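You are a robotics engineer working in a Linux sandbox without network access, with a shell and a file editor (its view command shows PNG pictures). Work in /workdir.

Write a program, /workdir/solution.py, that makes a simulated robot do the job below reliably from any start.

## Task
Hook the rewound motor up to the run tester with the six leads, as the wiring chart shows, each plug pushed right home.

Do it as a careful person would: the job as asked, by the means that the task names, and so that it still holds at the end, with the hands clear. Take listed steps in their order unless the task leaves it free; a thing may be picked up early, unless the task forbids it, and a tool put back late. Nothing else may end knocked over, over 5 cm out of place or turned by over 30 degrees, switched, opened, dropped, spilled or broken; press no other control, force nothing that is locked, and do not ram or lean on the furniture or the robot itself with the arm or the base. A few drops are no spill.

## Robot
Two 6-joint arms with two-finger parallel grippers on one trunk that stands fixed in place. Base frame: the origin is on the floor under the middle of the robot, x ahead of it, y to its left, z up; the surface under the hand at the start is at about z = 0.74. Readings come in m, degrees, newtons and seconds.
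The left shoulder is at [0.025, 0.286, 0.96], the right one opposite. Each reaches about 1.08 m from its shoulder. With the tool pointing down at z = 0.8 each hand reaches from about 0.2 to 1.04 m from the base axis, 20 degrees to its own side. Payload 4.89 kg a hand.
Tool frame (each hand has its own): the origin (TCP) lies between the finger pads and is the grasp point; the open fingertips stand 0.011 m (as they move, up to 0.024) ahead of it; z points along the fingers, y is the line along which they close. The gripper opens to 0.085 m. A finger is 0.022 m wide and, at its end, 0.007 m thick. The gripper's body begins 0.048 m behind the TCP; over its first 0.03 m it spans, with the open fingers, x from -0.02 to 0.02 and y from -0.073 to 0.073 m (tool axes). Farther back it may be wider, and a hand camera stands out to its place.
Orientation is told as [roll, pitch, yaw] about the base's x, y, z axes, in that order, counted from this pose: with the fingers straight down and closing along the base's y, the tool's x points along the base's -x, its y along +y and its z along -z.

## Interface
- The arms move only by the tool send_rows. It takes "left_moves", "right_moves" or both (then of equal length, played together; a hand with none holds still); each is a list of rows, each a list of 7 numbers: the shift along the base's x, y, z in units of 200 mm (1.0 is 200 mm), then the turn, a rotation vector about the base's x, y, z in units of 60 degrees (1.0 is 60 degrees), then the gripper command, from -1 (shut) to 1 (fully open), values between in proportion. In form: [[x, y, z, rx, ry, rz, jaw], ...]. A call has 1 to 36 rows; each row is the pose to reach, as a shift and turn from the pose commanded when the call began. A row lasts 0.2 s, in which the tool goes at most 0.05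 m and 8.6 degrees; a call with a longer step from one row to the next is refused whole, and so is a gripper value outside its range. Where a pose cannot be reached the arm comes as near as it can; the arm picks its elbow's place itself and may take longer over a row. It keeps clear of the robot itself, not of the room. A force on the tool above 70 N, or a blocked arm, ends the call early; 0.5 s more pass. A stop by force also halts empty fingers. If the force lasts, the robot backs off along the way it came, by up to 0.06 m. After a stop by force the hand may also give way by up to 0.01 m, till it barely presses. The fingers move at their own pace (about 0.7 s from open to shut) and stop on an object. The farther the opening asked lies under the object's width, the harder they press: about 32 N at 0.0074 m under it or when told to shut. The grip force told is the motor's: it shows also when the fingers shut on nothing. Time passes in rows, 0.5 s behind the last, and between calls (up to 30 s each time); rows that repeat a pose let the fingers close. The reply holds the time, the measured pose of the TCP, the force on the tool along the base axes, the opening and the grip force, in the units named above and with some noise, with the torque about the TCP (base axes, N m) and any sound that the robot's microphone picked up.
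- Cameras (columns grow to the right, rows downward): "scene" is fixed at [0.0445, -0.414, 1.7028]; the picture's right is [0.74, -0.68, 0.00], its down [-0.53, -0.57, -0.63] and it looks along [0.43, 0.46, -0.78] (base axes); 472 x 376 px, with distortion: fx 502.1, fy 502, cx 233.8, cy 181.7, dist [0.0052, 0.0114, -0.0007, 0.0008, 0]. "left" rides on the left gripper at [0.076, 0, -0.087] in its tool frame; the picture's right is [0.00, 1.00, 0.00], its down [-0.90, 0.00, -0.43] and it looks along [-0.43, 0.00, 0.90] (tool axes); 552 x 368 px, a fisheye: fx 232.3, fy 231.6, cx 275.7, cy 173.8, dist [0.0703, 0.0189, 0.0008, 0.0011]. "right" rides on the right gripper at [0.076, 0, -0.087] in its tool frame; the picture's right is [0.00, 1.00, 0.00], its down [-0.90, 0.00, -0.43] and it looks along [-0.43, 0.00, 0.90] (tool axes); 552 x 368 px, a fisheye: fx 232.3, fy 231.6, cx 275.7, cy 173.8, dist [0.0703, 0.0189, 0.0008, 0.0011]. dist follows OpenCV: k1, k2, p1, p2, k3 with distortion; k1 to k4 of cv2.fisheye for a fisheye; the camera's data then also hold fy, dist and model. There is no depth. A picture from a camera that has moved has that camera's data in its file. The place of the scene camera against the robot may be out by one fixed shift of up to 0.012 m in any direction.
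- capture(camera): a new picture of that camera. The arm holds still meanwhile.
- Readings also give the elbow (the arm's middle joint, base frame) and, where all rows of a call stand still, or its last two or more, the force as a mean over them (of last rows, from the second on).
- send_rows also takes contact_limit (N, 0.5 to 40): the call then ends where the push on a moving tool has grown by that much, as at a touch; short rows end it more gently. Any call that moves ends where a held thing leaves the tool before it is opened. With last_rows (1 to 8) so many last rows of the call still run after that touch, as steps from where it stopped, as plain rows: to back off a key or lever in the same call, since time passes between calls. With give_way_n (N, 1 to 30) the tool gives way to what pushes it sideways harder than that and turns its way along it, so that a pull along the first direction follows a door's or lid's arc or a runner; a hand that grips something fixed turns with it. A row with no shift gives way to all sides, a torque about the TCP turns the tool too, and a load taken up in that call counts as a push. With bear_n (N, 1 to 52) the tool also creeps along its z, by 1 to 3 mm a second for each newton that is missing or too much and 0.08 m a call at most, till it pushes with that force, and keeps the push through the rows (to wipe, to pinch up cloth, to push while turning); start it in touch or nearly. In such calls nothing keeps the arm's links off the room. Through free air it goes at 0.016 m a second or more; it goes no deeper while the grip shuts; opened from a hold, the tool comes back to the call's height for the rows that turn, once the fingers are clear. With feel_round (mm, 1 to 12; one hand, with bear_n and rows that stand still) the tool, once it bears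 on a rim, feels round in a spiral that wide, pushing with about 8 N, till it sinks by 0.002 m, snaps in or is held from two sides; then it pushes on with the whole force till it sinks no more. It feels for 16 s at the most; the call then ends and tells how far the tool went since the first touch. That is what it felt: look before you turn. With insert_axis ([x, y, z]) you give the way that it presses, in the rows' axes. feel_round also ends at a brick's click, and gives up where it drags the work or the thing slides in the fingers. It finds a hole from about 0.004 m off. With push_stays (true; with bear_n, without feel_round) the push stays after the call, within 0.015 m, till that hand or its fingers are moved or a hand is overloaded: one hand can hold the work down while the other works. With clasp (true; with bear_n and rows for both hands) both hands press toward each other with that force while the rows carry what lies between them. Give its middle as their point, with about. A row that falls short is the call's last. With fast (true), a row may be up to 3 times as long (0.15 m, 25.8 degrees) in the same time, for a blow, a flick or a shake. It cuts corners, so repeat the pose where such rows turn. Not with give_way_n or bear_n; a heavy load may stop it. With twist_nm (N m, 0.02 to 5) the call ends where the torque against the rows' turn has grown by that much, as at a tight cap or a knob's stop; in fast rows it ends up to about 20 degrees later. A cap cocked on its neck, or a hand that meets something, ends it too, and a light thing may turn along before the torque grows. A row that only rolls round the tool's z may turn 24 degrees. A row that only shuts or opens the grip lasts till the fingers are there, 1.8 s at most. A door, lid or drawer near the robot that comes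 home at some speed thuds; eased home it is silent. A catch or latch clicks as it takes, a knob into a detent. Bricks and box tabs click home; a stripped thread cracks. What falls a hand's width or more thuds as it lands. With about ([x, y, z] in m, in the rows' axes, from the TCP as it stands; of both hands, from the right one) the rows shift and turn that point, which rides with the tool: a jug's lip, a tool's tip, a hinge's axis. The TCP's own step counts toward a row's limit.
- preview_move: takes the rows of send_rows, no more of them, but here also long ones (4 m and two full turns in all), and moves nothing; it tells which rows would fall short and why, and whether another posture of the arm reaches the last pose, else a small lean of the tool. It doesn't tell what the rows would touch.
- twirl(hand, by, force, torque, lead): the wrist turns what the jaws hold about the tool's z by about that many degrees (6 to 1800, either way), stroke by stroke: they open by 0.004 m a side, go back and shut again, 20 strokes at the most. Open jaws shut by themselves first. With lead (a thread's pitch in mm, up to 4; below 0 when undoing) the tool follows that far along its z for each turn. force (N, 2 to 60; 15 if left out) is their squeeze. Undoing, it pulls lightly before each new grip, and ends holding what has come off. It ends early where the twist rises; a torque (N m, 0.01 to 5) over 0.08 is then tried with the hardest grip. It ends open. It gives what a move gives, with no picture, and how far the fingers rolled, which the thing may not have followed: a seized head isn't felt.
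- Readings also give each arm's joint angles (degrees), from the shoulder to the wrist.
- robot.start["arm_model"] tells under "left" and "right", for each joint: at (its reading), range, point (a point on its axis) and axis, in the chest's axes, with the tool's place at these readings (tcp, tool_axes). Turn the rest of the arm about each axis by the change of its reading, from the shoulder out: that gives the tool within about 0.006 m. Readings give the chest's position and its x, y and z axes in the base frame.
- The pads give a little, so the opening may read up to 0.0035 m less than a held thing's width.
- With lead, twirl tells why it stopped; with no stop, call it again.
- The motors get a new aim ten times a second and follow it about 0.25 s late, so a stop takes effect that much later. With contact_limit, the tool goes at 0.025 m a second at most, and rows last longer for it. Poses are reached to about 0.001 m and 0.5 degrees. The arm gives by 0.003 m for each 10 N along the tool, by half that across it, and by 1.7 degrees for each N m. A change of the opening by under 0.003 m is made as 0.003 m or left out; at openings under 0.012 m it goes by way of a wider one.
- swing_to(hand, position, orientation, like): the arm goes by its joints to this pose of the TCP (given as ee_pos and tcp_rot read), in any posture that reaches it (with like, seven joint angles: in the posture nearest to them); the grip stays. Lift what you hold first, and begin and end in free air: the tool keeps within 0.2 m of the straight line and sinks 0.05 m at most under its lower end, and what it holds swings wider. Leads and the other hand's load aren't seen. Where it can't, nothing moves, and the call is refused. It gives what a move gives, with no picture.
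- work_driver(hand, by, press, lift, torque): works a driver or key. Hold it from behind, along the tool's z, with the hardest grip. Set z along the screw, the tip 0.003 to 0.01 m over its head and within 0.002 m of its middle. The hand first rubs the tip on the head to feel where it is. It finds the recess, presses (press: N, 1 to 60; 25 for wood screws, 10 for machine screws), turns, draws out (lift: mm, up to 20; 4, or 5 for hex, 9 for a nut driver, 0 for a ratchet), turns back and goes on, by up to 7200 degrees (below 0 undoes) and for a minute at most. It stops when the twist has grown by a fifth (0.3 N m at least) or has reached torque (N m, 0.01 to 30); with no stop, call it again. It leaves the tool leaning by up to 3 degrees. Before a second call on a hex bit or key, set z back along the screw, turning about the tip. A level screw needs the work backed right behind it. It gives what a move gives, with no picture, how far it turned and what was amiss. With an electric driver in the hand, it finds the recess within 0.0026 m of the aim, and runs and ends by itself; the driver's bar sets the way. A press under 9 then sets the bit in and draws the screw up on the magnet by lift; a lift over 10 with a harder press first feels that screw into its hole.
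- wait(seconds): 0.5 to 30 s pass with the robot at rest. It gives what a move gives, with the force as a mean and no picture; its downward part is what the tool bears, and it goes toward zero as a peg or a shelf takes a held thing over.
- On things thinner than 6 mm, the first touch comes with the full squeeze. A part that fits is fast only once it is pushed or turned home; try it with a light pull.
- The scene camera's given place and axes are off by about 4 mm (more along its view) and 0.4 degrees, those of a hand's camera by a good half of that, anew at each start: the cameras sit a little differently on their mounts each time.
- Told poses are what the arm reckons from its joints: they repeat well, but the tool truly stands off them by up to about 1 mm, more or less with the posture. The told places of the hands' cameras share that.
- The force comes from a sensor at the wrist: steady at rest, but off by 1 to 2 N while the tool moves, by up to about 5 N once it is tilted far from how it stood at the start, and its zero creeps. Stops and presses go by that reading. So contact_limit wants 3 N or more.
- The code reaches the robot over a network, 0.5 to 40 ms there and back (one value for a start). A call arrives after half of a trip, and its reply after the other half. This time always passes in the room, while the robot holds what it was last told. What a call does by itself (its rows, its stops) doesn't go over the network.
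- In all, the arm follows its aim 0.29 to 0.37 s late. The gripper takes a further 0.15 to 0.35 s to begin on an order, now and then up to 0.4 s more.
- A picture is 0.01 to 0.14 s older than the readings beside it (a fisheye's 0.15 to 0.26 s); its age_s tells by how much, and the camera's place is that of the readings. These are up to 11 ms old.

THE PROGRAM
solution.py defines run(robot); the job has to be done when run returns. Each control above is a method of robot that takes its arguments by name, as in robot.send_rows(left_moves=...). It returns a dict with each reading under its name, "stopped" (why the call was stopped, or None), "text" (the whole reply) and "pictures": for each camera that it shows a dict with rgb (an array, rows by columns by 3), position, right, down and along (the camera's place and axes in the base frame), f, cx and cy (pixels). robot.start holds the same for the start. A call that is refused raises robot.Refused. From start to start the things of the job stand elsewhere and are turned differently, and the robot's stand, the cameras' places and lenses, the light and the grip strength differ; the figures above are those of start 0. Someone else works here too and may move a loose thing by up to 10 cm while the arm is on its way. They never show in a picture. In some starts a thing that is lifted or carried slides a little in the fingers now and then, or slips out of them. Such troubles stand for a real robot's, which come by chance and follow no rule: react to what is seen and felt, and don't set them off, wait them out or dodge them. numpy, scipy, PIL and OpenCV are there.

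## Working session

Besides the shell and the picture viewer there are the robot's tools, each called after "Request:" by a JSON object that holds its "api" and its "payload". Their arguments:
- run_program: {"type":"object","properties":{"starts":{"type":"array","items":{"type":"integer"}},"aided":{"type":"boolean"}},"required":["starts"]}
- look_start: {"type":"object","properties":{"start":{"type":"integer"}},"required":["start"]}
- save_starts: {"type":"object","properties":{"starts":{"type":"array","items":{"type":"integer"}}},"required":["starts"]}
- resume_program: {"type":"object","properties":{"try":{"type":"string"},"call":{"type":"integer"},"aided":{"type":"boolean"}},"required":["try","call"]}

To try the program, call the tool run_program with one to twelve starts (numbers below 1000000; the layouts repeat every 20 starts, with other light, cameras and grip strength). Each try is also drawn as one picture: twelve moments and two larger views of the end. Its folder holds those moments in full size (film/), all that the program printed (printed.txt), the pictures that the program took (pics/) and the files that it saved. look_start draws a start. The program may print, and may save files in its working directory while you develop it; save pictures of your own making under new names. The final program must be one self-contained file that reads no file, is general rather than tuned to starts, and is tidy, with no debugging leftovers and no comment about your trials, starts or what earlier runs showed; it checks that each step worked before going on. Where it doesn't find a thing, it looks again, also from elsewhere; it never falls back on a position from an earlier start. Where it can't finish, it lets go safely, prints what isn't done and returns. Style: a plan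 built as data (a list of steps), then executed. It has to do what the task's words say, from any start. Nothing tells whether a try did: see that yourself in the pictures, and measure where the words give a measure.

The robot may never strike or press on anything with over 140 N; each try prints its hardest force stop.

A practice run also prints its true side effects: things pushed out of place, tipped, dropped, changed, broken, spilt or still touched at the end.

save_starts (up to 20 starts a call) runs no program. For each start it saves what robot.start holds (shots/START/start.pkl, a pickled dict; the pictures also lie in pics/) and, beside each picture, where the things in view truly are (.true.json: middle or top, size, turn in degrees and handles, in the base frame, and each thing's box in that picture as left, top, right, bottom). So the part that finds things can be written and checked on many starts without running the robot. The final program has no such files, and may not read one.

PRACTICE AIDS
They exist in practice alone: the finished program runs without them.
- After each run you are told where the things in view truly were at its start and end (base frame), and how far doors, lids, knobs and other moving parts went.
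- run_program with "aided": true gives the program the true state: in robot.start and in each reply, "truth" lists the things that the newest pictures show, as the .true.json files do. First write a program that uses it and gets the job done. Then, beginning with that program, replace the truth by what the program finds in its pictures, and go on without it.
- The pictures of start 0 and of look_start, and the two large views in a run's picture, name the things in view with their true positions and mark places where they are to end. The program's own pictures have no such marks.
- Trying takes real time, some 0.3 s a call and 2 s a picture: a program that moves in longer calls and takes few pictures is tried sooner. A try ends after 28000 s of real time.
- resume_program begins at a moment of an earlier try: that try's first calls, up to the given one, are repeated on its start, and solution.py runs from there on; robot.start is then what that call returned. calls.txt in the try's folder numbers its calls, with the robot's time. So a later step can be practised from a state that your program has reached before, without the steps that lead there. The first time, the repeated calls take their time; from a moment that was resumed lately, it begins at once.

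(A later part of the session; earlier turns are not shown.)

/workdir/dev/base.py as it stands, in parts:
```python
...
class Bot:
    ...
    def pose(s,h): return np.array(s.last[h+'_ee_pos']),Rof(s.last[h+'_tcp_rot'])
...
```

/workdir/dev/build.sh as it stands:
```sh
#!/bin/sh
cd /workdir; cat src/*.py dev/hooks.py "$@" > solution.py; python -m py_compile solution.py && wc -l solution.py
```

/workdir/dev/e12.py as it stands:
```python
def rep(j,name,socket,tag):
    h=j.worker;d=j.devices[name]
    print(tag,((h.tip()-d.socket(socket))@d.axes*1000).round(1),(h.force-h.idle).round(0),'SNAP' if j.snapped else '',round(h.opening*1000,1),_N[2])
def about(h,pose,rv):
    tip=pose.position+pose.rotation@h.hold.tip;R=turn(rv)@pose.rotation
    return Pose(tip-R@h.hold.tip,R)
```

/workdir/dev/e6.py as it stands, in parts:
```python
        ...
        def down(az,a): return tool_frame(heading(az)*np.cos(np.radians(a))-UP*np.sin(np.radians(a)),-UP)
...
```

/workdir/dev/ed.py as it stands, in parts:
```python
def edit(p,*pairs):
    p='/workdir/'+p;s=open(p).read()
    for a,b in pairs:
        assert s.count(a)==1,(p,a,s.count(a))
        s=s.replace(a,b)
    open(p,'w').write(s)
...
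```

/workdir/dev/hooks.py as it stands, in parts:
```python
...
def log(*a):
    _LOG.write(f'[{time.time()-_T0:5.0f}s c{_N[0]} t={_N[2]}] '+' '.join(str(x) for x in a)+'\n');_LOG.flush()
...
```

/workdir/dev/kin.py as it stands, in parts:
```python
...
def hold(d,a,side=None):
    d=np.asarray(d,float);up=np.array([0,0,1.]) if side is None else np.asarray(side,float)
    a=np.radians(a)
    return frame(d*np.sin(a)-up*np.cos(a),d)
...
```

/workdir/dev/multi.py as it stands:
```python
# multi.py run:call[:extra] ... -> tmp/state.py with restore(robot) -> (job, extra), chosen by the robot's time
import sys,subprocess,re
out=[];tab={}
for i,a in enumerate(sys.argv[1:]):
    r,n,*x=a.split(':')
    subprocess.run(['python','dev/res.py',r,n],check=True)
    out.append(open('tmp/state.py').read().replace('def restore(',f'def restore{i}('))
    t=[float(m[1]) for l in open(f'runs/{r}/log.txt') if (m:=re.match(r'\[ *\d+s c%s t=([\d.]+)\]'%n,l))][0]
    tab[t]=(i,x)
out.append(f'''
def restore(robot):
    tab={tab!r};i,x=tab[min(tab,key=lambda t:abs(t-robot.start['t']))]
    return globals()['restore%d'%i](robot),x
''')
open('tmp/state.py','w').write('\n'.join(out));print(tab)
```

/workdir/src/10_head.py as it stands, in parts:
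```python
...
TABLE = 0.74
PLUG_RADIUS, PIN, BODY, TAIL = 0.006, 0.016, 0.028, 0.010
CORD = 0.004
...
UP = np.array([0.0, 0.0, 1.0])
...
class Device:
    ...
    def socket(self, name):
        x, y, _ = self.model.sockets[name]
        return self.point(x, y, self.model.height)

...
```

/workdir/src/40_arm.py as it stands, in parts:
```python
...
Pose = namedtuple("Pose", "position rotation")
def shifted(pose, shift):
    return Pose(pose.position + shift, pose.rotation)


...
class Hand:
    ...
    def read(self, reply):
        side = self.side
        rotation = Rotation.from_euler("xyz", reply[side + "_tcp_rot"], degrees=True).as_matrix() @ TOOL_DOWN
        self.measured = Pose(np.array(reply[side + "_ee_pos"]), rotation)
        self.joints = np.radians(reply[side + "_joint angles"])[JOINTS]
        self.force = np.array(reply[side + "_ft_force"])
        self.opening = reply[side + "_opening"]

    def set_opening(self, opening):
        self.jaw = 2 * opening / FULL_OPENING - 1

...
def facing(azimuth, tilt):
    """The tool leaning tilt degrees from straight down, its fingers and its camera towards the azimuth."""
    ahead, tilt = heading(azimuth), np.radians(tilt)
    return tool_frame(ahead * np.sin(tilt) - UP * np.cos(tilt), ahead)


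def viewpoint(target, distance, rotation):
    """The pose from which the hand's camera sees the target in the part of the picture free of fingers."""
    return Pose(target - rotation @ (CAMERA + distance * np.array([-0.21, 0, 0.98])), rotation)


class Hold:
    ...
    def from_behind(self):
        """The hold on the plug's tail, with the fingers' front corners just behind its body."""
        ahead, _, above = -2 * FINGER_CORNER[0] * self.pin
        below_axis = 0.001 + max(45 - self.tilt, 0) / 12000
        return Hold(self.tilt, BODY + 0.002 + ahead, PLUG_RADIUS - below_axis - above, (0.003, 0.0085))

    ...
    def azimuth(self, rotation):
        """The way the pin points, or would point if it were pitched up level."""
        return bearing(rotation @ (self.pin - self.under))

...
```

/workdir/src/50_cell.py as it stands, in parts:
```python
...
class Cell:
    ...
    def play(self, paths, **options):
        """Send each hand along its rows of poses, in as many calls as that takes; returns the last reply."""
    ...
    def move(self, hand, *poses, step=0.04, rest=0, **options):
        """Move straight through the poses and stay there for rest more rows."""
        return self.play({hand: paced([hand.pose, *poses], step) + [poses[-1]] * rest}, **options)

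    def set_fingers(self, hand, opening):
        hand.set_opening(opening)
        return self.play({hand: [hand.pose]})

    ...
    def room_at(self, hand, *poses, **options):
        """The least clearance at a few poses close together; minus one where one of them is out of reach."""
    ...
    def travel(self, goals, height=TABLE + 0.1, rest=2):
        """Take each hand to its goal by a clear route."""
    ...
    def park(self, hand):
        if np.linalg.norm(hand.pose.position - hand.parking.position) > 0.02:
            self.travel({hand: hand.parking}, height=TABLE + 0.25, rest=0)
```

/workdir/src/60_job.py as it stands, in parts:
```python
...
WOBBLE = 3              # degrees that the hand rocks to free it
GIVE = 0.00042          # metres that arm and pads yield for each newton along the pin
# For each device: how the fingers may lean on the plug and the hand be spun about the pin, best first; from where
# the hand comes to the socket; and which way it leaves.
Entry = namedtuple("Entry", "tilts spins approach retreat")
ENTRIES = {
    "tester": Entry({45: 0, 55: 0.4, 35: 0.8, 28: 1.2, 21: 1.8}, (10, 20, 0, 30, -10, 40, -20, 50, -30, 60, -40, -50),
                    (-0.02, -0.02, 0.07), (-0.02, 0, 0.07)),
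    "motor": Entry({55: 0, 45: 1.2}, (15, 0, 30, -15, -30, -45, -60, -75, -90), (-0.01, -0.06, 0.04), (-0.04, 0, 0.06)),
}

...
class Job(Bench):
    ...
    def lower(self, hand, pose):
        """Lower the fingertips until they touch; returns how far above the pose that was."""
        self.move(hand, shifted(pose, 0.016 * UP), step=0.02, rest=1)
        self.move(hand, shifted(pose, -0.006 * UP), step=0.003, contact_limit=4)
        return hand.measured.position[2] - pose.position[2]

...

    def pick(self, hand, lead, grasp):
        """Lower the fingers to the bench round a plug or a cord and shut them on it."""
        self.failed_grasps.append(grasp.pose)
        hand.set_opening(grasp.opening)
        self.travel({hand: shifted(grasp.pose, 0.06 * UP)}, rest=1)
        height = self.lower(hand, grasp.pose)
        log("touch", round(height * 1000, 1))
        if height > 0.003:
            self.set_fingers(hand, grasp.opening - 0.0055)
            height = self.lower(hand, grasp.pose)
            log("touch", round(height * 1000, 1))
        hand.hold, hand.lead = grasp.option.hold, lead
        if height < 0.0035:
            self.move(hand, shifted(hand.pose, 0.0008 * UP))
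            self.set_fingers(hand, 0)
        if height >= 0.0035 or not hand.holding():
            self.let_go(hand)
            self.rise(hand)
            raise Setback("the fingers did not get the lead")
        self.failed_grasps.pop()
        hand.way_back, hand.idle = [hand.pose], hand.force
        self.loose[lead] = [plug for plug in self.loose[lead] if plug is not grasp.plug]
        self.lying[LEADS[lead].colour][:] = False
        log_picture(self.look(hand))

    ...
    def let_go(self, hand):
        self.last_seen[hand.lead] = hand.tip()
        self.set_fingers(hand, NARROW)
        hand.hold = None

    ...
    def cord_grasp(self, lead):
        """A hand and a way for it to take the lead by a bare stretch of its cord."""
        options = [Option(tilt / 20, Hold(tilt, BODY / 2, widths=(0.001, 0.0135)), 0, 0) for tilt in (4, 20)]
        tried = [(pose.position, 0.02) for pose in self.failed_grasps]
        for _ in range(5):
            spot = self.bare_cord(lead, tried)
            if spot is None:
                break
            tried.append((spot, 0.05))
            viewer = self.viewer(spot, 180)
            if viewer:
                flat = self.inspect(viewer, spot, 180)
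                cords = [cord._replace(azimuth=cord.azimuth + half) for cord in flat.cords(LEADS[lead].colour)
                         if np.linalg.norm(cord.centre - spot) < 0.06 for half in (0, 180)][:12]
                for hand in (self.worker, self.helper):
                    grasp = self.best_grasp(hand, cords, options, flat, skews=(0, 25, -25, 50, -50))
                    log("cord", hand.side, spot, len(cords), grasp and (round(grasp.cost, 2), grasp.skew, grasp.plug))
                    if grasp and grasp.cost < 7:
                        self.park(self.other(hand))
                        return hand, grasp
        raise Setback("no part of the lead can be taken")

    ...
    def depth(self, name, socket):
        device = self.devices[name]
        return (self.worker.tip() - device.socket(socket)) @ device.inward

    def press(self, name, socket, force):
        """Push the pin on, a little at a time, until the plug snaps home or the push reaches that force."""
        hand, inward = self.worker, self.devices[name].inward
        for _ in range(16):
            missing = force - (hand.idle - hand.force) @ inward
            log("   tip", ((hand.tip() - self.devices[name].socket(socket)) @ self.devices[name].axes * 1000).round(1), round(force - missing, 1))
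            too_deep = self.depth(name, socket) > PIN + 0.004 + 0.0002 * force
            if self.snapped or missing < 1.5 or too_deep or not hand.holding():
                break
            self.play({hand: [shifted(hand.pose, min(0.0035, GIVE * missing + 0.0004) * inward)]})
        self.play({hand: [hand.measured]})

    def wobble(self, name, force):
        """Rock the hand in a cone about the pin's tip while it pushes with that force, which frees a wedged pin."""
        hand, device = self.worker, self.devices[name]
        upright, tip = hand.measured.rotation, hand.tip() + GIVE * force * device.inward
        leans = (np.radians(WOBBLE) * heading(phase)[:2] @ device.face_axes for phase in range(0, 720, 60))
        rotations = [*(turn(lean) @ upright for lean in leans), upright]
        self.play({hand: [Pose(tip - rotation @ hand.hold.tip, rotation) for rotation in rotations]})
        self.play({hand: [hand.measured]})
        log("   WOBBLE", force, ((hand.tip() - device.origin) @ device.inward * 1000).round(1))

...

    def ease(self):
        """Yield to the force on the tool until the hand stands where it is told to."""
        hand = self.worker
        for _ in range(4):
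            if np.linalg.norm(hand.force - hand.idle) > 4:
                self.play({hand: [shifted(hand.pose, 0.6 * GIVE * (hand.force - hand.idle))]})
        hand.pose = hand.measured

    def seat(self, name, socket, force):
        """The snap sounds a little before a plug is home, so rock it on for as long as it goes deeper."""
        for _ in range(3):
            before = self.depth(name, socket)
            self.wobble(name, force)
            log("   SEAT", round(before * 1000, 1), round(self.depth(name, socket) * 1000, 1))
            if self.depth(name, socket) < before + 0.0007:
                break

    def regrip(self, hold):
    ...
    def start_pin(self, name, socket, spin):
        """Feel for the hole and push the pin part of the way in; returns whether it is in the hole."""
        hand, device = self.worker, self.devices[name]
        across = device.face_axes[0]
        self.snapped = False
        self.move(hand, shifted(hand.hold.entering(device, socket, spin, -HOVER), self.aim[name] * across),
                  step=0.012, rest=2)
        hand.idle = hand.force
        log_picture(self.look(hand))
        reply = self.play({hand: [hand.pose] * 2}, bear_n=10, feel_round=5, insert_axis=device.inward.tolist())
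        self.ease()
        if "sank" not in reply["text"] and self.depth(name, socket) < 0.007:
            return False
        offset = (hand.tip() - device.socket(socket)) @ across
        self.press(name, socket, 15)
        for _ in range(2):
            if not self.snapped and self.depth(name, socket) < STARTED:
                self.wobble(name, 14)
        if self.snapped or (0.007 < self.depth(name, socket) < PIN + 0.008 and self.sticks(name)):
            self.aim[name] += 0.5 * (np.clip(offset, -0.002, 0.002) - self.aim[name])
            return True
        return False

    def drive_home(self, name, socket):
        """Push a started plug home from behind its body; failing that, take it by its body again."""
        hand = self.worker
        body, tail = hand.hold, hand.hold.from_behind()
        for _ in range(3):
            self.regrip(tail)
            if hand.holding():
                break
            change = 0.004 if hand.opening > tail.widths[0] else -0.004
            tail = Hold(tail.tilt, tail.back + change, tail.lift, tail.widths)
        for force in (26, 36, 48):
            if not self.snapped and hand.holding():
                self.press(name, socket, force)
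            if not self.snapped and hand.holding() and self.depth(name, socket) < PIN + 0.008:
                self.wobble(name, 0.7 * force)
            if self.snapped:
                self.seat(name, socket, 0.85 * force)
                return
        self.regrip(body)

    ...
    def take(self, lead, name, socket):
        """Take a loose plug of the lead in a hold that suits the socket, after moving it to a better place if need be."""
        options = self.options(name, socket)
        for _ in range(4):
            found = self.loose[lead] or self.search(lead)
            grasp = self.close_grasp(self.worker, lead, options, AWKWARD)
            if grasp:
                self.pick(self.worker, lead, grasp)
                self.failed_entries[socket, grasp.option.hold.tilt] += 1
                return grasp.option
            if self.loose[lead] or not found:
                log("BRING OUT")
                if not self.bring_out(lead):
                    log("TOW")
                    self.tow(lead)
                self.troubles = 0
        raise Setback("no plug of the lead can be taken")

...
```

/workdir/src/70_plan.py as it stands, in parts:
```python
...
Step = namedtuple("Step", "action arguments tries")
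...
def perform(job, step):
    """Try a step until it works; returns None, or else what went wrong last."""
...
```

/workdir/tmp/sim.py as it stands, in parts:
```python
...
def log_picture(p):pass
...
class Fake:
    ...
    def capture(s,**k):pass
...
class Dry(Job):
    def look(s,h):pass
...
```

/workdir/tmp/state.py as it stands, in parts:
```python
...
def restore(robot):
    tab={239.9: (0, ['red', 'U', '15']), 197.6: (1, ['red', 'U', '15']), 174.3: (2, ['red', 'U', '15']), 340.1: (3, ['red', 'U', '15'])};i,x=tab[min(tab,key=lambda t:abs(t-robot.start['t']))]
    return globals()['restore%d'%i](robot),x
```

```bash
cd /workdir && python - <<'EOF'
import glob,pickle,os,numpy as np
np.set_printoptions(precision=1,suppress=True)
for r in sorted(glob.glob('runs/031_*')):
    fs=sorted(glob.glob(r+'/c_*.pkl'),key=lambda s:int(os.path.basename(s).split('_')[1]))
    a,b=[pickle.load(open(f,'rb'))['state']['devices'] for f in (fs[16],fs[-1])]
    print(r[-2:],*[(np.array(b[k])-a[k])*(1000,1000,1) for k in('tester','motor')],end=' | ')
EOF
python - <<'EOF'
import os;os.chdir('/workdir')
exec(open('/workdir/dev/ed.py').read())
edit('src/60_job.py',
("""GIVE = 0.00042          # metres that arm and pads yield for each newton along the pin
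# For each device: how the fingers may lean on the plug and the hand be spun about the pin, best first; from where
# the hand comes to the socket; and which way it leaves.
Entry = namedtuple("Entry", "tilts spins approach retreat")
""","""# For each device: how the fingers may lean on the plug and the hand be spun about the pin, best first; from where
# the hand comes to the socket; which way it leaves; and how far the arm yields there for each newton along the pin.
Entry = namedtuple("Entry", "tilts spins approach retreat give")
"""),
("(-0.02, -0.02, 0.07), (-0.02, 0, 0.07)),","(-0.02, -0.02, 0.07), (-0.02, 0, 0.07), 0.0004),"),
("""    "motor": Entry({55: 0, 45: 1.2}, (15, 0, 30, -15, -30, -45, -60, -75, -90), (-0.01, -0.06, 0.04), (-0.04, 0, 0.06)),""",
"""    "motor": Entry({55: 0, 45: 1.2}, (15, 0, 30, -15, -30, -45, -60, -75, -90),
                   (-0.01, -0.06, 0.04), (-0.04, 0, 0.06), 0.0006),"""),
("min(0.0035, GIVE * missing + 0.0004)","min(0.0035, ENTRIES[name].give * missing + 0.0004)"),
('''        """Rock the hand in a cone about the pin's tip while it pushes with that force, which frees a wedged pin."""''',
'''        """Rock the hand about the pin's tip under about that force, which frees a wedged pin; returns the force felt."""'''),
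("hand.tip() + GIVE * force * device.inward","hand.tip() + ENTRIES[name].give * force * device.inward"),
("""        self.play({hand: [hand.measured]})
        log("   WOBBLE", force, ((hand.tip() - device.origin) @ device.inward * 1000).round(1))
""","""        push = (hand.idle - hand.force) @ device.inward
        self.play({hand: [hand.measured]})
        log("   WOBBLE", round(force, 1), round(push, 1))
        return push
"""),
("    def ease(self):","    def ease(self, name):"),
("0.6 * GIVE * (hand.force - hand.idle)","0.6 * ENTRIES[name].give * (hand.force - hand.idle)"),
("self.ease()","self.ease(name)"),
("""so rock it on for as long as it goes deeper.\"\"\"
        for _ in range(3):
            before = self.depth(name, socket)
            self.wobble(name, force)
            log("   SEAT", round(before * 1000, 1), round(self.depth(name, socket) * 1000, 1))
            if self.depth(name, socket) < before + 0.0007:
                break
""","""so rock it on until a firm push gets it no deeper.\"\"\"
        firm = 0.87 * force
        for _ in range(4):
            before = self.depth(name, socket)
            push = self.wobble(name, force)
            log("   SEAT", round(before * 1000, 1), round(self.depth(name, socket) * 1000, 1))
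            if self.depth(name, socket) < before + 0.0007:
                if push > firm:
                    break
                force *= 1.25
"""),
("self.seat(name, socket, 0.85 * force)","self.seat(name, socket, 0.9 * force)"),
("""        height = self.lower(hand, grasp.pose)
        log("touch", round(height * 1000, 1))
        if height > 0.003:
            self.set_fingers(hand, grasp.opening - 0.0055)
            height = self.lower(hand, grasp.pose)
            log("touch", round(height * 1000, 1))
""","""        height = self.lower(hand, grasp.pose)
        log("touch", round(height * 1000, 1))
        if height > 0.003:
            self.set_fingers(hand, grasp.opening - 0.0055)
            height = self.lower(hand, grasp.pose)
            log("touch", round(height * 1000, 1))
        if height >= 0.0035:
            self.make_room(hand, grasp)
            height = self.lower(hand, grasp.pose)
            log("touch after sweep", round(height * 1000, 1))
"""),
('''    def pick(self, hand, lead, grasp):
''','''    def make_room(self, hand, grasp):
        """Spread the fingers to sweep aside what they have come down on."""
        hand.set_opening(grasp.opening + 0.012)
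        self.move(hand, shifted(hand.pose, -0.001 * UP), rest=3)
        self.move(hand, shifted(grasp.pose, 0.02 * UP), step=0.02)
        self.set_fingers(hand, grasp.opening)

    def level(self, hand):
        """Touch the held pin to the bench where it ought to be, which raises one that was taken nose down."""
        tip = hand.tip() - (PLUG_RADIUS - PIN_RADIUS) * UP
        rotation = facing(hand.hold.azimuth(hand.pose.rotation), hand.hold.tilt - 20)
        touching = Pose(tip - rotation @ hand.hold.tip, rotation)
        if self.room_at(hand, touching) > 0.003:
            self.move(hand, shifted(hand.pose, 0.015 * UP), shifted(touching, 0.015 * UP), touching, step=0.008, rest=2)
            log_picture(self.look(hand))

    def pick(self, hand, lead, grasp):
'''),
("""                self.failed_entries[socket, grasp.option.hold.tilt] += 1
""","""                if any(self.failed_entries[socket, tilt] for tilt in ENTRIES[name].tilts):
                    self.level(self.worker)
                self.failed_entries[socket, grasp.option.hold.tilt] += 1
"""),
("""                         if np.linalg.norm(cord.centre - spot) < 0.06 for half in (0, 180)][:12]""",
"""                         if np.linalg.norm(cord.centre - spot) < 0.06
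                         and all(np.linalg.norm(cord.centre - plug.centre) > 0.03 for plug in self.loose[lead])
                         for half in (0, 180)][:12]"""),
)
edit('src/10_head.py',("PLUG_RADIUS, PIN, BODY, TAIL = 0.006, 0.016, 0.028, 0.010","PLUG_RADIUS, PIN_RADIUS = 0.006, 0.002\nPIN, BODY, TAIL = 0.016, 0.028, 0.010"))
EOF
grep -n "CORD\b" src/*.py | head -5
```

```text
41 [ 2.5 -1.4  1.5] [0. 0. 0.] | 43 [ 3.4  2.6 -2. ] [0. 0. 0.] | 45 [ 2.1  0.1 -0.8] [0. 0. 0.] | 46 [ 1.3  0.5 -1. ] [0. 0. 0.] | 47 [ 0.7  0.3 -0.6] [-0.2  2.6 -0.3] | 48 [ 2.7  1.  -1. ] [0. 0. 0.] | 51 [ 1.2  1.3 -0.8] [0. 0. 0.] | 52 [ 5.3  1.  -1.9] [0. 0. 0.] | 55 [ 2.2  2.  -1.8] [0. 0. 0.] | 56 [ 1.1  0.1 -0.4] [0. 0. 0.] | 62 [-0.1  1.1 -1. ] [0. 0. 0.] | 70 [ 2.4  0.7 -1.1] [0. 0. 0.] | src/10_head.py:17:CORD = 0.004
```

```bash
cd /workdir && sed -i '/^CORD = 0.004$/d' src/10_head.py && python dev/lg.py 031_start48 797 803 | cut -c1-120; python dev/lg.py 031_start55 720 723 | cut -c1-100; sed -i "s/subprocess.run(\['python','dev\/res.py',r,n\],check=True)/subprocess.run(['python','dev\/res.py',r,str(int(n)+1)],check=True)/" dev/multi.py && python dev/multi.py 031_start41:733:seat 031_start48:801:level 031_start55:722:sweep && cat > tmp/x.py <<'EOF'
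def run(robot):
    j,(what,)=restore(robot);h=j.worker
    if what=='seat':
        h.hold=h.hold.from_behind();h.lead='first white';h.idle=np.array([-1.7,-.2,1.6])
        j.seat('motor','P1',.9*26);j.let_go(h);h.pose=h.measured;j.move(h,shifted(h.pose,ENTRIES['motor'].retreat),step=.02,rest=1)
    elif what=='level':
        j.failed_entries['P1',55]=1;j.troubles=1
        print(perform(j,Step('plug_motor',('first white',),4)))
    else:
        print(perform(j,Step('plug_tester',('second white',),4)))
    j.robot.capture(camera='scene');print(len(j.plugged))
EOF
sh dev/build.sh tmp/state.py dev/e12.py tmp/x.py
```

```text
797 R5 p=[0.5273 -0.388 0.8305] r=[0.0 54.9 94.6] F=[-0.1 1.9 -0.2] o=0.0204  
797 ===== plug_motor first white
798 prev   ['every row is in reach']
799 R18 p=[0.3419 -0.6199 1.242] r=[0.0 -0.3 -0.2] F=[0.0 -0.2 0.8] o=0.0204  
800 prev   ['every row is in reach']
801 L22 p=[0.583 0.1289 1.0411] r=[-0.2 11.8 -150.0] F=[-0.5 0.5 -0.2] o=0.0207  
802 cap left
802 check motor ['P1' 'P2'] 2 [0.5182 0.0247 0.4823]
802 far cost right 1.06
803 prev   ['every row is in reach']
720 L21 p=[0.2594 0.4772 1.466] r=[40.2 -0.2 10.1] F=[2.8 0.4 1.2] o=0.0207  
721 prev   ['every row is in reach']
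722 R22 p=[0.4593 0.0807 0.875] r=[0.2 12.1 89.6] F=[-1.1 -0.6 0.5] o=0.0207  
723 cap right
723 shown second white [(([0.4442 0.025 ]) -97 0.95) (([0.4617 0.0295]) -92 0.77)]
723 grasp right 7.43 [0.4442 0.025 ] -97 tilt 55 spin 20 skew 0 (0.7978 -0.0033)
723 BRING OUT
723 spot [-0.2   0.04] 0.007
723 far cost right -0.7
/workdir/runs/031_start41/c_718_right.pkl
/workdir/runs/031_start48/c_802_left.pkl
/workdir/runs/031_start55/c_723_right.pkl
{1062.7: (0, ['seat']), 1133.9: (1, ['level']), 1024.1: (2, ['sweep'])}
1841 solution.py
```

Request:
{"api": "resume_program", "payload": {"try": "031_start41", "call": 733}}

```text
start 41: the program ran to its end; ended at 1082 s after 11 calls; force stops 0; side effects: none; picture: runs/033_start41/film.png
truly, at the start (base frame, m): red lead middle [0.537, -0.189, 0.742]; red plug middle [0.558, -0.043, 0.746], turned 174.0 degrees; red plug middle [0.597, -0.047, 0.746], turned -14.0 degrees; yellow lead middle [0.479, 0.18, 0.742]; yellow plug middle [0.515, 0.033, 0.746], turned 6.0 degrees; yellow plug middle [0.476, 0.029, 0.746], turned -173.0 degrees; blue lead middle [0.788, -0.326, 0.742]; blue plug middle [0.674, -0.426, 0.746], turned -57.0 degrees; blue plug middle [0.652, -0.393, 0.746], turned 125.0 degrees; green lead middle [0.598, 0.224, 0.742]; green plug middle [0.591, 0.073, 0.746], turned -11.0 degrees; green plug middle [0.551, 0.08, 0.746], turned 170.0 degrees; white lead middle [0.536, -0.231, 0.744]; white plug middle [0.46, -0.098, 0.746], turned -156.0 degrees; white plug middle [0.49, -0.092, 0.746], turned -156.0 degrees; white lead middle [0.764, 0.405, 0.742]
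truly, at the end (base frame, m): red lead middle [0.622, 0.092, 0.823]; red plug middle [0.654, -0.054, 0.792], turned 93.0 degrees; red plug middle [0.683, 0.153, 0.902], turned 15.0 degrees; yellow lead middle [0.624, 0.054, 0.814]; yellow plug middle [0.656, -0.09, 0.792], turned 93.0 degrees; yellow plug middle [0.692, 0.112, 0.902], turned -20.0 degrees; blue lead middle [0.674, -0.055, 0.869]; blue plug middle [0.702, 0.071, 0.902], turned 14.0 degrees; blue plug middle [0.658, -0.126, 0.792], turned 92.0 degrees; green lead middle [0.679, -0.006, 0.876]; green plug middle [0.728, 0.163, 0.902], turned 13.0 degrees; green plug middle [0.66, -0.162, 0.792], turned 93.0 degrees; white lead middle [0.683, -0.042, 0.874]; white plug middle [0.737, 0.122, 0.905], turned -19.0 degrees; white plug middle [0.662, -0.198, 0.792], turned 93.0 degrees; white lead middle [0.764, 0.405, 0.742]
9
```

Request:
{"api": "resume_program", "payload": {"try": "031_start48", "call": 801}}

```text
start 48: the program ran to its end; ended at 1208 s after 58 calls; force stops 0; side effects: none; picture: runs/034_start48/film.png
truly, at the start (base frame, m): red lead middle [0.522, -0.146, 0.742]; red plug middle [0.498, 0.004, 0.746], turned -179.0 degrees; red plug middle [0.538, 0.005, 0.746], turned 3.0 degrees; yellow lead middle [0.471, 0.312, 0.742]; yellow plug middle [0.466, 0.162, 0.746], turned -7.0 degrees; yellow plug middle [0.426, 0.166, 0.746], turned 169.0 degrees; blue lead middle [0.583, -0.268, 0.742]; blue plug middle [0.448, -0.336, 0.746], turned -71.0 degrees; blue plug middle [0.435, -0.299, 0.746], turned 109.0 degrees; green lead middle [0.527, 0.248, 0.742]; green plug middle [0.538, 0.097, 0.746], turned -1.0 degrees; green plug middle [0.5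, 0.1, 0.746], turned -7.0 degrees; white lead middle [0.368, -0.177, 0.732]; white plug middle [0.433, -0.041, 0.746], turned -36.0 degrees; white plug middle [0.465, -0.065, 0.746], turned -36.0 degrees; white lead middle [0.613, 0.489, 0.742]
truly, at the end (base frame, m): red lead middle [0.549, 0.151, 0.813]; red plug middle [0.599, 0.0, 0.792], turned 87.0 degrees; red plug middle [0.607, 0.198, 0.902], turned 10.0 degrees; yellow lead middle [0.549, 0.111, 0.813]; yellow plug middle [0.597, -0.036, 0.792], turned 83.0 degrees; yellow plug middle [0.608, 0.156, 0.902], turned 6.0 degrees; blue lead middle [0.557, 0.079, 0.825]; blue plug middle [0.596, -0.072, 0.792], turned 87.0 degrees; blue plug middle [0.61, 0.114, 0.902], turned 40.0 degrees; green lead middle [0.568, 0.052, 0.853]; green plug middle [0.595, -0.108, 0.792], turned -93.0 degrees; green plug middle [0.653, 0.2, 0.902], turned -12.0 degrees; white lead middle [0.606, -0.026, 0.855]; white plug middle [0.654, 0.157, 0.902], turned 112.0 degrees; white plug middle [0.593, -0.144, 0.792], turned -92.0 degrees; white lead middle [0.613, 0.489, 0.742]
None
10
```

Request:
{"api": "resume_program", "payload": {"try": "031_start55", "call": 722}}

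```text
start 55: the program ran to its end; ended at 1217 s after 154 calls; force stops 0; side effects: none; picture: runs/035_start55/film.png
truly, at the start (base frame, m): red lead middle [0.54, -0.324, 0.742]; red plug middle [0.531, -0.179, 0.746], turned -173.0 degrees; red plug middle [0.57, -0.174, 0.746], turned 9.0 degrees; yellow lead middle [0.509, 0.113, 0.742]; yellow plug middle [0.559, -0.03, 0.746], turned 10.0 degrees; yellow plug middle [0.519, -0.038, 0.746], turned -167.0 degrees; blue lead middle [0.701, -0.461, 0.742]; blue plug middle [0.559, -0.408, 0.746], turned -118.0 degrees; blue plug middle [0.578, -0.373, 0.746], turned 63.0 degrees; green lead middle [0.58, 0.216, 0.743]; green plug middle [0.56, 0.066, 0.746], turned -15.0 degrees; green plug middle [0.522, 0.077, 0.746], turned 82.0 degrees; white lead middle [0.374, -0.138, 0.739]; white plug middle [0.42, 0.005, 0.746], turned -26.0 degrees; white plug middle [0.456, -0.012, 0.746], turned -26.0 degrees; white lead middle [0.593, 0.309, 0.743]
truly, at the end (base frame, m): red lead middle [0.588, 0.085, 0.813]; red plug middle [0.637, -0.056, 0.792], turned -89.0 degrees; red plug middle [0.646, 0.155, 0.902], turned -1.0 degrees; yellow lead middle [0.567, 0.043, 0.817]; yellow plug middle [0.648, 0.113, 0.902], turned 150.0 degrees; yellow plug middle [0.637, -0.092, 0.792], turned 88.0 degrees; blue lead middle [0.605, 0.006, 0.819]; blue plug middle [0.638, -0.128, 0.792], turned 90.0 degrees; blue plug middle [0.65, 0.071, 0.902], turned -18.0 degrees; green lead middle [0.655, -0.002, 0.868]; green plug middle [0.639, -0.164, 0.792], turned 91.0 degrees; green plug middle [0.692, 0.157, 0.902], turned -155.0 degrees; white lead middle [0.654, -0.043, 0.866]; white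 plug middle [0.694, 0.115, 0.902], turned 2.0 degrees; white plug middle [0.639, -0.2, 0.792], turned 88.0 degrees; white lead middle [0.481, -0.268, 0.751]
None
11
```

```bash
cd /workdir; cut -c9-200 runs/033_start41/log.txt | sed 's/  */ /g;s/,//g;s/t=[0-9.]*\]//'; grep -E "touch|SETB|feel|SEAT" runs/035_start55/log.txt runs/034_start48/log.txt -h | cut -c9-120| sed 's/  */ /g;s/,//g;s/t=[0-9.]*\]//'
```

```text
c735  send R13 p=[0.7333 0.1226 0.9483] r=[0.0 -37.1 12.8] F=[-4.6 -3.1 21.8] o=0.0065 
c736  send R1 p=[0.7334 0.1226 0.9483] r=[0.2 -37.0 12.7] F=[-3.6 -1.8 1.1] o=0.0065 
c736  WOBBLE 23.4 20.2
c736  SEAT 13.7 14.6
c737  send R13 p=[0.7332 0.1225 0.947] r=[0.5 -38.1 12.3] F=[-4.4 -2.8 21.9] o=0.0065 
c738  send R1 p=[0.7332 0.1224 0.947] r=[0.6 -38.1 12.3] F=[-3.5 -1.8 2.5] o=0.0065 
c738  WOBBLE 23.4 20.3
c738  SEAT 14.6 15.8
c739  send R13 p=[0.7331 0.1222 0.9456] r=[0.6 -39.3 12.0] F=[-3.3 -1.7 23.1] o=0.0068 
c740  send R1 p=[0.7331 0.1221 0.9456] r=[0.6 -39.3 12.0] F=[-1.3 0.4 2.6] o=0.0068 
c740  WOBBLE 23.4 21.5
c740  SEAT 15.8 17.0
c741  send R13 p=[0.733 0.1221 0.9445] r=[0.5 -40.4 11.9] F=[-3.6 -2.1 21.9] o=0.0071 
c742  send R1 p=[0.7332 0.1221 0.9446] r=[0.4 -40.3 11.9] F=[-3.4 -2.0 1.4] o=0.0071 
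c742  WOBBLE 23.4 20.3
c742  SEAT 17.0 17.8
c743  send R1 p=[0.7331 0.122 0.9445] r=[0.7 -40.7 11.7] F=[-1.5 0.3 1.0] o=0.0207 
c744  send R5 p=[0.6932 0.123 1.0049] r=[0.7 -40.7 11.7] F=[-0.7 0.7 1.0] o=0.0207 
c745  cap scene
c733  touch 11.9
c736  touch 11.8
c741  touch after sweep 11.5
c743  SETBACK ('second white') the fingers did not get the lead 
c754  touch 11.8
c757  touch 11.5
c762  touch after sweep 11.7
c764  SETBACK ('second white') the fingers did not get the lead 
c775  touch 11.8
c778  touch 10.2
c783  touch after sweep 10.6
c785  SETBACK ('second white') the fingers did not get the lead 
c793  touch 11.2
c796  touch 8.8
c801  touch after sweep 0.9
c823  touch 1.9
c847  brace touch 2.8
c852  send R2 p=[0.613 -0.2443 0.8095] r=[-32.5 47.4 156.5] F=[-2.7 -0.1 0.1] o=0.0115 {'bear_n
c866  SEAT 18.1 19.9
c868  SEAT 19.9 21.0
c870  SEAT 21.0 21.8
c872  SEAT 21.8 22.5
c814  touch 0.4
c836  send R2 p=[0.6353 0.1564 0.9359] r=[0.6 -34.7 2.5] F=[0.6 2.1 0.5] o=0.0116 {'bear_n': 10
c856  SEAT 17.5 18.1
```

```bash
cd /workdir && python -c "
import json;t=json.load(open('shots/1/pics/000_scene.true.json'))['things'];print(t[1])" ; cat > tmp/x.py <<'EOF'
def run(robot):
    j,(what,)=restore(robot);h=j.worker;d=j.devices['motor']
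    h.hold=h.hold.from_behind();h.lead='first white';h.idle=np.array([-1.2,.2,1.2]);S=d.socket('P1')
    def tr(tag):
        r=j.robot.capture(camera='right');T=r['truth'];T=T['things'] if isinstance(T,dict) else T
        P=[t for t in T if 'white plug' in str(t.get('name'))]
        P=sorted(P,key=lambda t:np.linalg.norm(np.array(t.get('middle'))-S))[:1]
        print(tag,[p['middle'] for p in P],((h.tip()-S)@d.axes*1000).round(1),(h.force-h.idle).round(1),h.opening,j.robot.last['right_tcp_rot'])
    def still(n=3):
        r=j.play({h:[h.pose]*n});h.force=np.array(r.get('right_mean force',h.force))
    def centre():
        for _ in range(3):
            still();f=h.force-h.idle;f-=d.inward*(f@d.inward)
            if np.linalg.norm(f)<.7:break
            j.play({h:[shifted(h.pose,.0003*f)]})
        still()
    still();tr('start');centre();tr('centred');base=h.pose
    for F in (10,20,27,34):
        for _ in range(4):
            miss=F-(h.idle-h.force)@d.inward
            if miss<1.5:break
            j.play({h:[shifted(h.pose,min(.005,.0006*miss)*d.inward)]})
        still();tr('press %d'%F);centre();tr('  centred')
    j.play({h:[h.measured]});still();tr('relaxed')
    j.let_go(h);h.pose=h.measured;j.move(h,shifted(h.pose,ENTRIES['motor'].retreat),step=.02,rest=1);tr('off')
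    j.park(h);l=j.helper
    for az,tilt in((-90,45),(-130,40),(-45,45)):
        p=viewpoint(S+.01*UP,.16,facing(az,tilt))
        if j.room_at(l,p,cords=True)>.01:
            with suppress(Setback):j.travel({l:p},height=p.position[2]);j.look(l)
EOF
sh dev/build.sh tmp/state.py dev/e12.py tmp/x.py
```

```text
{'name': 'red plug', 'centre': [0.558, -0.043, 0.746], 'size': [0.012, 0.012, 0.054], 'yaw': 174.0, 'tilt': 90, 'foot_top_z': [0.74, 0.752], 'box': [209, 199, 216, 217]}
1860 solution.py
```

Request:
{"api": "resume_program", "payload": {"try": "031_start41", "call": 733, "aided": true}}

```text
start 41: the program crashed; ended at 1064 s after 2 calls; force stops 0; side effects: test lead5 a is still touched; test lead4 is still touched; test lead5 is still touched; picture: runs/036_start41/film.png
truly, at the start (base frame, m): red lead middle [0.537, -0.189, 0.742]; red plug middle [0.558, -0.043, 0.746], turned 174.0 degrees; red plug middle [0.597, -0.047, 0.746], turned -14.0 degrees; yellow lead middle [0.479, 0.18, 0.742]; yellow plug middle [0.515, 0.033, 0.746], turned 6.0 degrees; yellow plug middle [0.476, 0.029, 0.746], turned -173.0 degrees; blue lead middle [0.788, -0.326, 0.742]; blue plug middle [0.674, -0.426, 0.746], turned -57.0 degrees; blue plug middle [0.652, -0.393, 0.746], turned 125.0 degrees; green lead middle [0.598, 0.224, 0.742]; green plug middle [0.591, 0.073, 0.746], turned -11.0 degrees; green plug middle [0.551, 0.08, 0.746], turned 170.0 degrees; white lead middle [0.536, -0.231, 0.744]; white plug middle [0.46, -0.098, 0.746], turned -156.0 degrees; white plug middle [0.49, -0.092, 0.746], turned -156.0 degrees; white lead middle [0.764, 0.405, 0.742]
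truly, at the end (base frame, m): red lead middle [0.622, 0.092, 0.822]; red plug middle [0.654, -0.054, 0.792], turned 93.0 degrees; red plug middle [0.683, 0.153, 0.902], turned 15.0 degrees; yellow lead middle [0.624, 0.054, 0.814]; yellow plug middle [0.656, -0.09, 0.792], turned 93.0 degrees; yellow plug middle [0.692, 0.112, 0.902], turned -20.0 degrees; blue lead middle [0.675, -0.053, 0.869]; blue plug middle [0.702, 0.071, 0.902], turned 14.0 degrees; blue plug middle [0.658, -0.126, 0.792], turned 92.0 degrees; green lead middle [0.68, -0.006, 0.875]; green plug middle [0.728, 0.163, 0.902], turned 13.0 degrees; green plug middle [0.66, -0.162, 0.792], turned 93.0 degrees; white lead middle [0.687, -0.035, 0.873]; white plug middle [0.738, 0.123, 0.902], turned 1.0 degrees; white plug middle [0.662, -0.198, 0.792], turned 93.0 degrees; white lead middle [0.764, 0.405, 0.742]
Traceback (most recent call last):
  File "solution.py", line 1847, in run
    still();tr('start');centre();tr('centred');base=h.pose
            ~~^^^^^^^^^
  File "solution.py", line 1837, in tr
    P=sorted(P,key=lambda t:np.linalg.norm(np.array(t.get('middle'))-S))[:1]
      ~~~~~~^^^^^^^^^^^^^^^^^^^^^^^^^^^^^^^^^^^^^^^^^^^^^^^^^^^^^^^^^^^^
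  File "solution.py", line 1837, in <lambda>
    P=sorted(P,key=lambda t:np.linalg.norm(np.array(t.get('middle'))-S))[:1]
                                           ~~~~~~~~~~~~~~~~~~~~~~~~~^~
TypeError: unsupported operand type(s) for -: 'NoneType' and 'float'
```

```bash
cd /workdir && cat > tmp/x.py <<'EOF'
def run(robot):
    j,(what,)=restore(robot);h=j.worker;d=j.devices['motor']
    h.hold=h.hold.from_behind();h.lead='first white';h.idle=np.array([-1.2,.2,1.2]);S=d.socket('P1');hold=h.hold
    def tr(tag):
        r=j.robot.capture(camera='right');T=r['truth'];T=T['things'] if isinstance(T,dict) else T
        P=[t for t in T if 'white plug' in str(t.get('name'))]
        P=sorted(P,key=lambda t:np.linalg.norm(np.array(t['centre'])-S))[:1]
        print(tag,[(p['centre'],p.get('tilt'),p.get('foot_top_z')) for p in P],((h.measured.position+h.measured.rotation@hold.tip-S)@d.axes*1000).round(1),(h.force-h.idle).round(1),h.opening)
    tr('start');j.wobble('motor',15.5);tr('wobbled')
    j.let_go(h);tr('let go');h.pose=h.measured;p=h.pose
    for s in(.15,.3,.5,.75,1):
        j.move(h,shifted(p,s*np.array(ENTRIES['motor'].retreat)),step=.02,rest=1);tr('off %g'%s)
EOF
sh dev/build.sh tmp/state.py dev/e12.py tmp/x.py
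```

```text
1842 solution.py
```

Request:
{"api": "resume_program", "payload": {"try": "031_start41", "call": 733, "aided": true}}

```text
start 41: the program ran to its end; ended at 1074 s after 16 calls; force stops 0; side effects: none; picture: runs/037_start41/film.png
truly, at the start (base frame, m): red lead middle [0.537, -0.189, 0.742]; red plug middle [0.558, -0.043, 0.746], turned 174.0 degrees; red plug middle [0.597, -0.047, 0.746], turned -14.0 degrees; yellow lead middle [0.479, 0.18, 0.742]; yellow plug middle [0.515, 0.033, 0.746], turned 6.0 degrees; yellow plug middle [0.476, 0.029, 0.746], turned -173.0 degrees; blue lead middle [0.788, -0.326, 0.742]; blue plug middle [0.674, -0.426, 0.746], turned -57.0 degrees; blue plug middle [0.652, -0.393, 0.746], turned 125.0 degrees; green lead middle [0.598, 0.224, 0.742]; green plug middle [0.591, 0.073, 0.746], turned -11.0 degrees; green plug middle [0.551, 0.08, 0.746], turned 170.0 degrees; white lead middle [0.536, -0.231, 0.744]; white plug middle [0.46, -0.098, 0.746], turned -156.0 degrees; white plug middle [0.49, -0.092, 0.746], turned -156.0 degrees; white lead middle [0.764, 0.405, 0.742]
truly, at the end (base frame, m): red lead middle [0.622, 0.092, 0.822]; red plug middle [0.654, -0.054, 0.792], turned 93.0 degrees; red plug middle [0.683, 0.153, 0.902], turned 15.0 degrees; yellow lead middle [0.624, 0.054, 0.814]; yellow plug middle [0.656, -0.09, 0.792], turned 93.0 degrees; yellow plug middle [0.692, 0.112, 0.902], turned -20.0 degrees; blue lead middle [0.674, -0.055, 0.87]; blue plug middle [0.702, 0.071, 0.902], turned 14.0 degrees; blue plug middle [0.658, -0.126, 0.792], turned 92.0 degrees; green lead middle [0.677, -0.005, 0.878]; green plug middle [0.728, 0.164, 0.902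], turned 13.0 degrees; green plug middle [0.66, -0.162, 0.792], turned 93.0 degrees; white lead middle [0.683, -0.041, 0.876]; white plug middle [0.737, 0.122, 0.902], turned -2.0 degrees; white plug middle [0.662, -0.198, 0.792], turned 93.0 degrees; white lead middle [0.764, 0.405, 0.742]
start [([0.738, 0.123, 0.902], 1, [0.875, 0.929])] [  0.7   0.2 -13.7] [-2.3 -1.2  0.3] 0.0061
wobbled [([0.737, 0.123, 0.902], 1, [0.875, 0.929])] [  1.4   0.4 -14.1] [-0.1 -0.1 -0.4] 0.0061
let go [([0.738, 0.122, 0.902], 1, [0.875, 0.929])] [  1.3   0.4 -14.3] [-0.6 -0.1 -1.7] 0.0207
off 0.15 [([0.738, 0.122, 0.902], 1, [0.875, 0.929])] [-4.3  2.3 -6.2] [-1.5 -0.1 -4. ] 0.0207
off 0.3 [([0.738, 0.122, 0.902], 1, [0.875, 0.929])] [-10.1   3.1   2.4] [-0.7  0.4 -4.7] 0.0207
off 0.5 [([0.737, 0.122, 0.902], 1, [0.875, 0.929])] [-17.    5.   16.1] [ 0.1 -0.1 -0.7] 0.0207
off 0.75 [([0.737, 0.122, 0.902], 1, [0.875, 0.929])] [-27.    7.2  30.6] [ 0.3  0.2 -0.3] 0.0207
off 1 [([0.737, 0.122, 0.902], 1, [0.875, 0.929])] [-37.2   9.9  46.1] [ 0.5  0.4 -0.8] 0.0207
```

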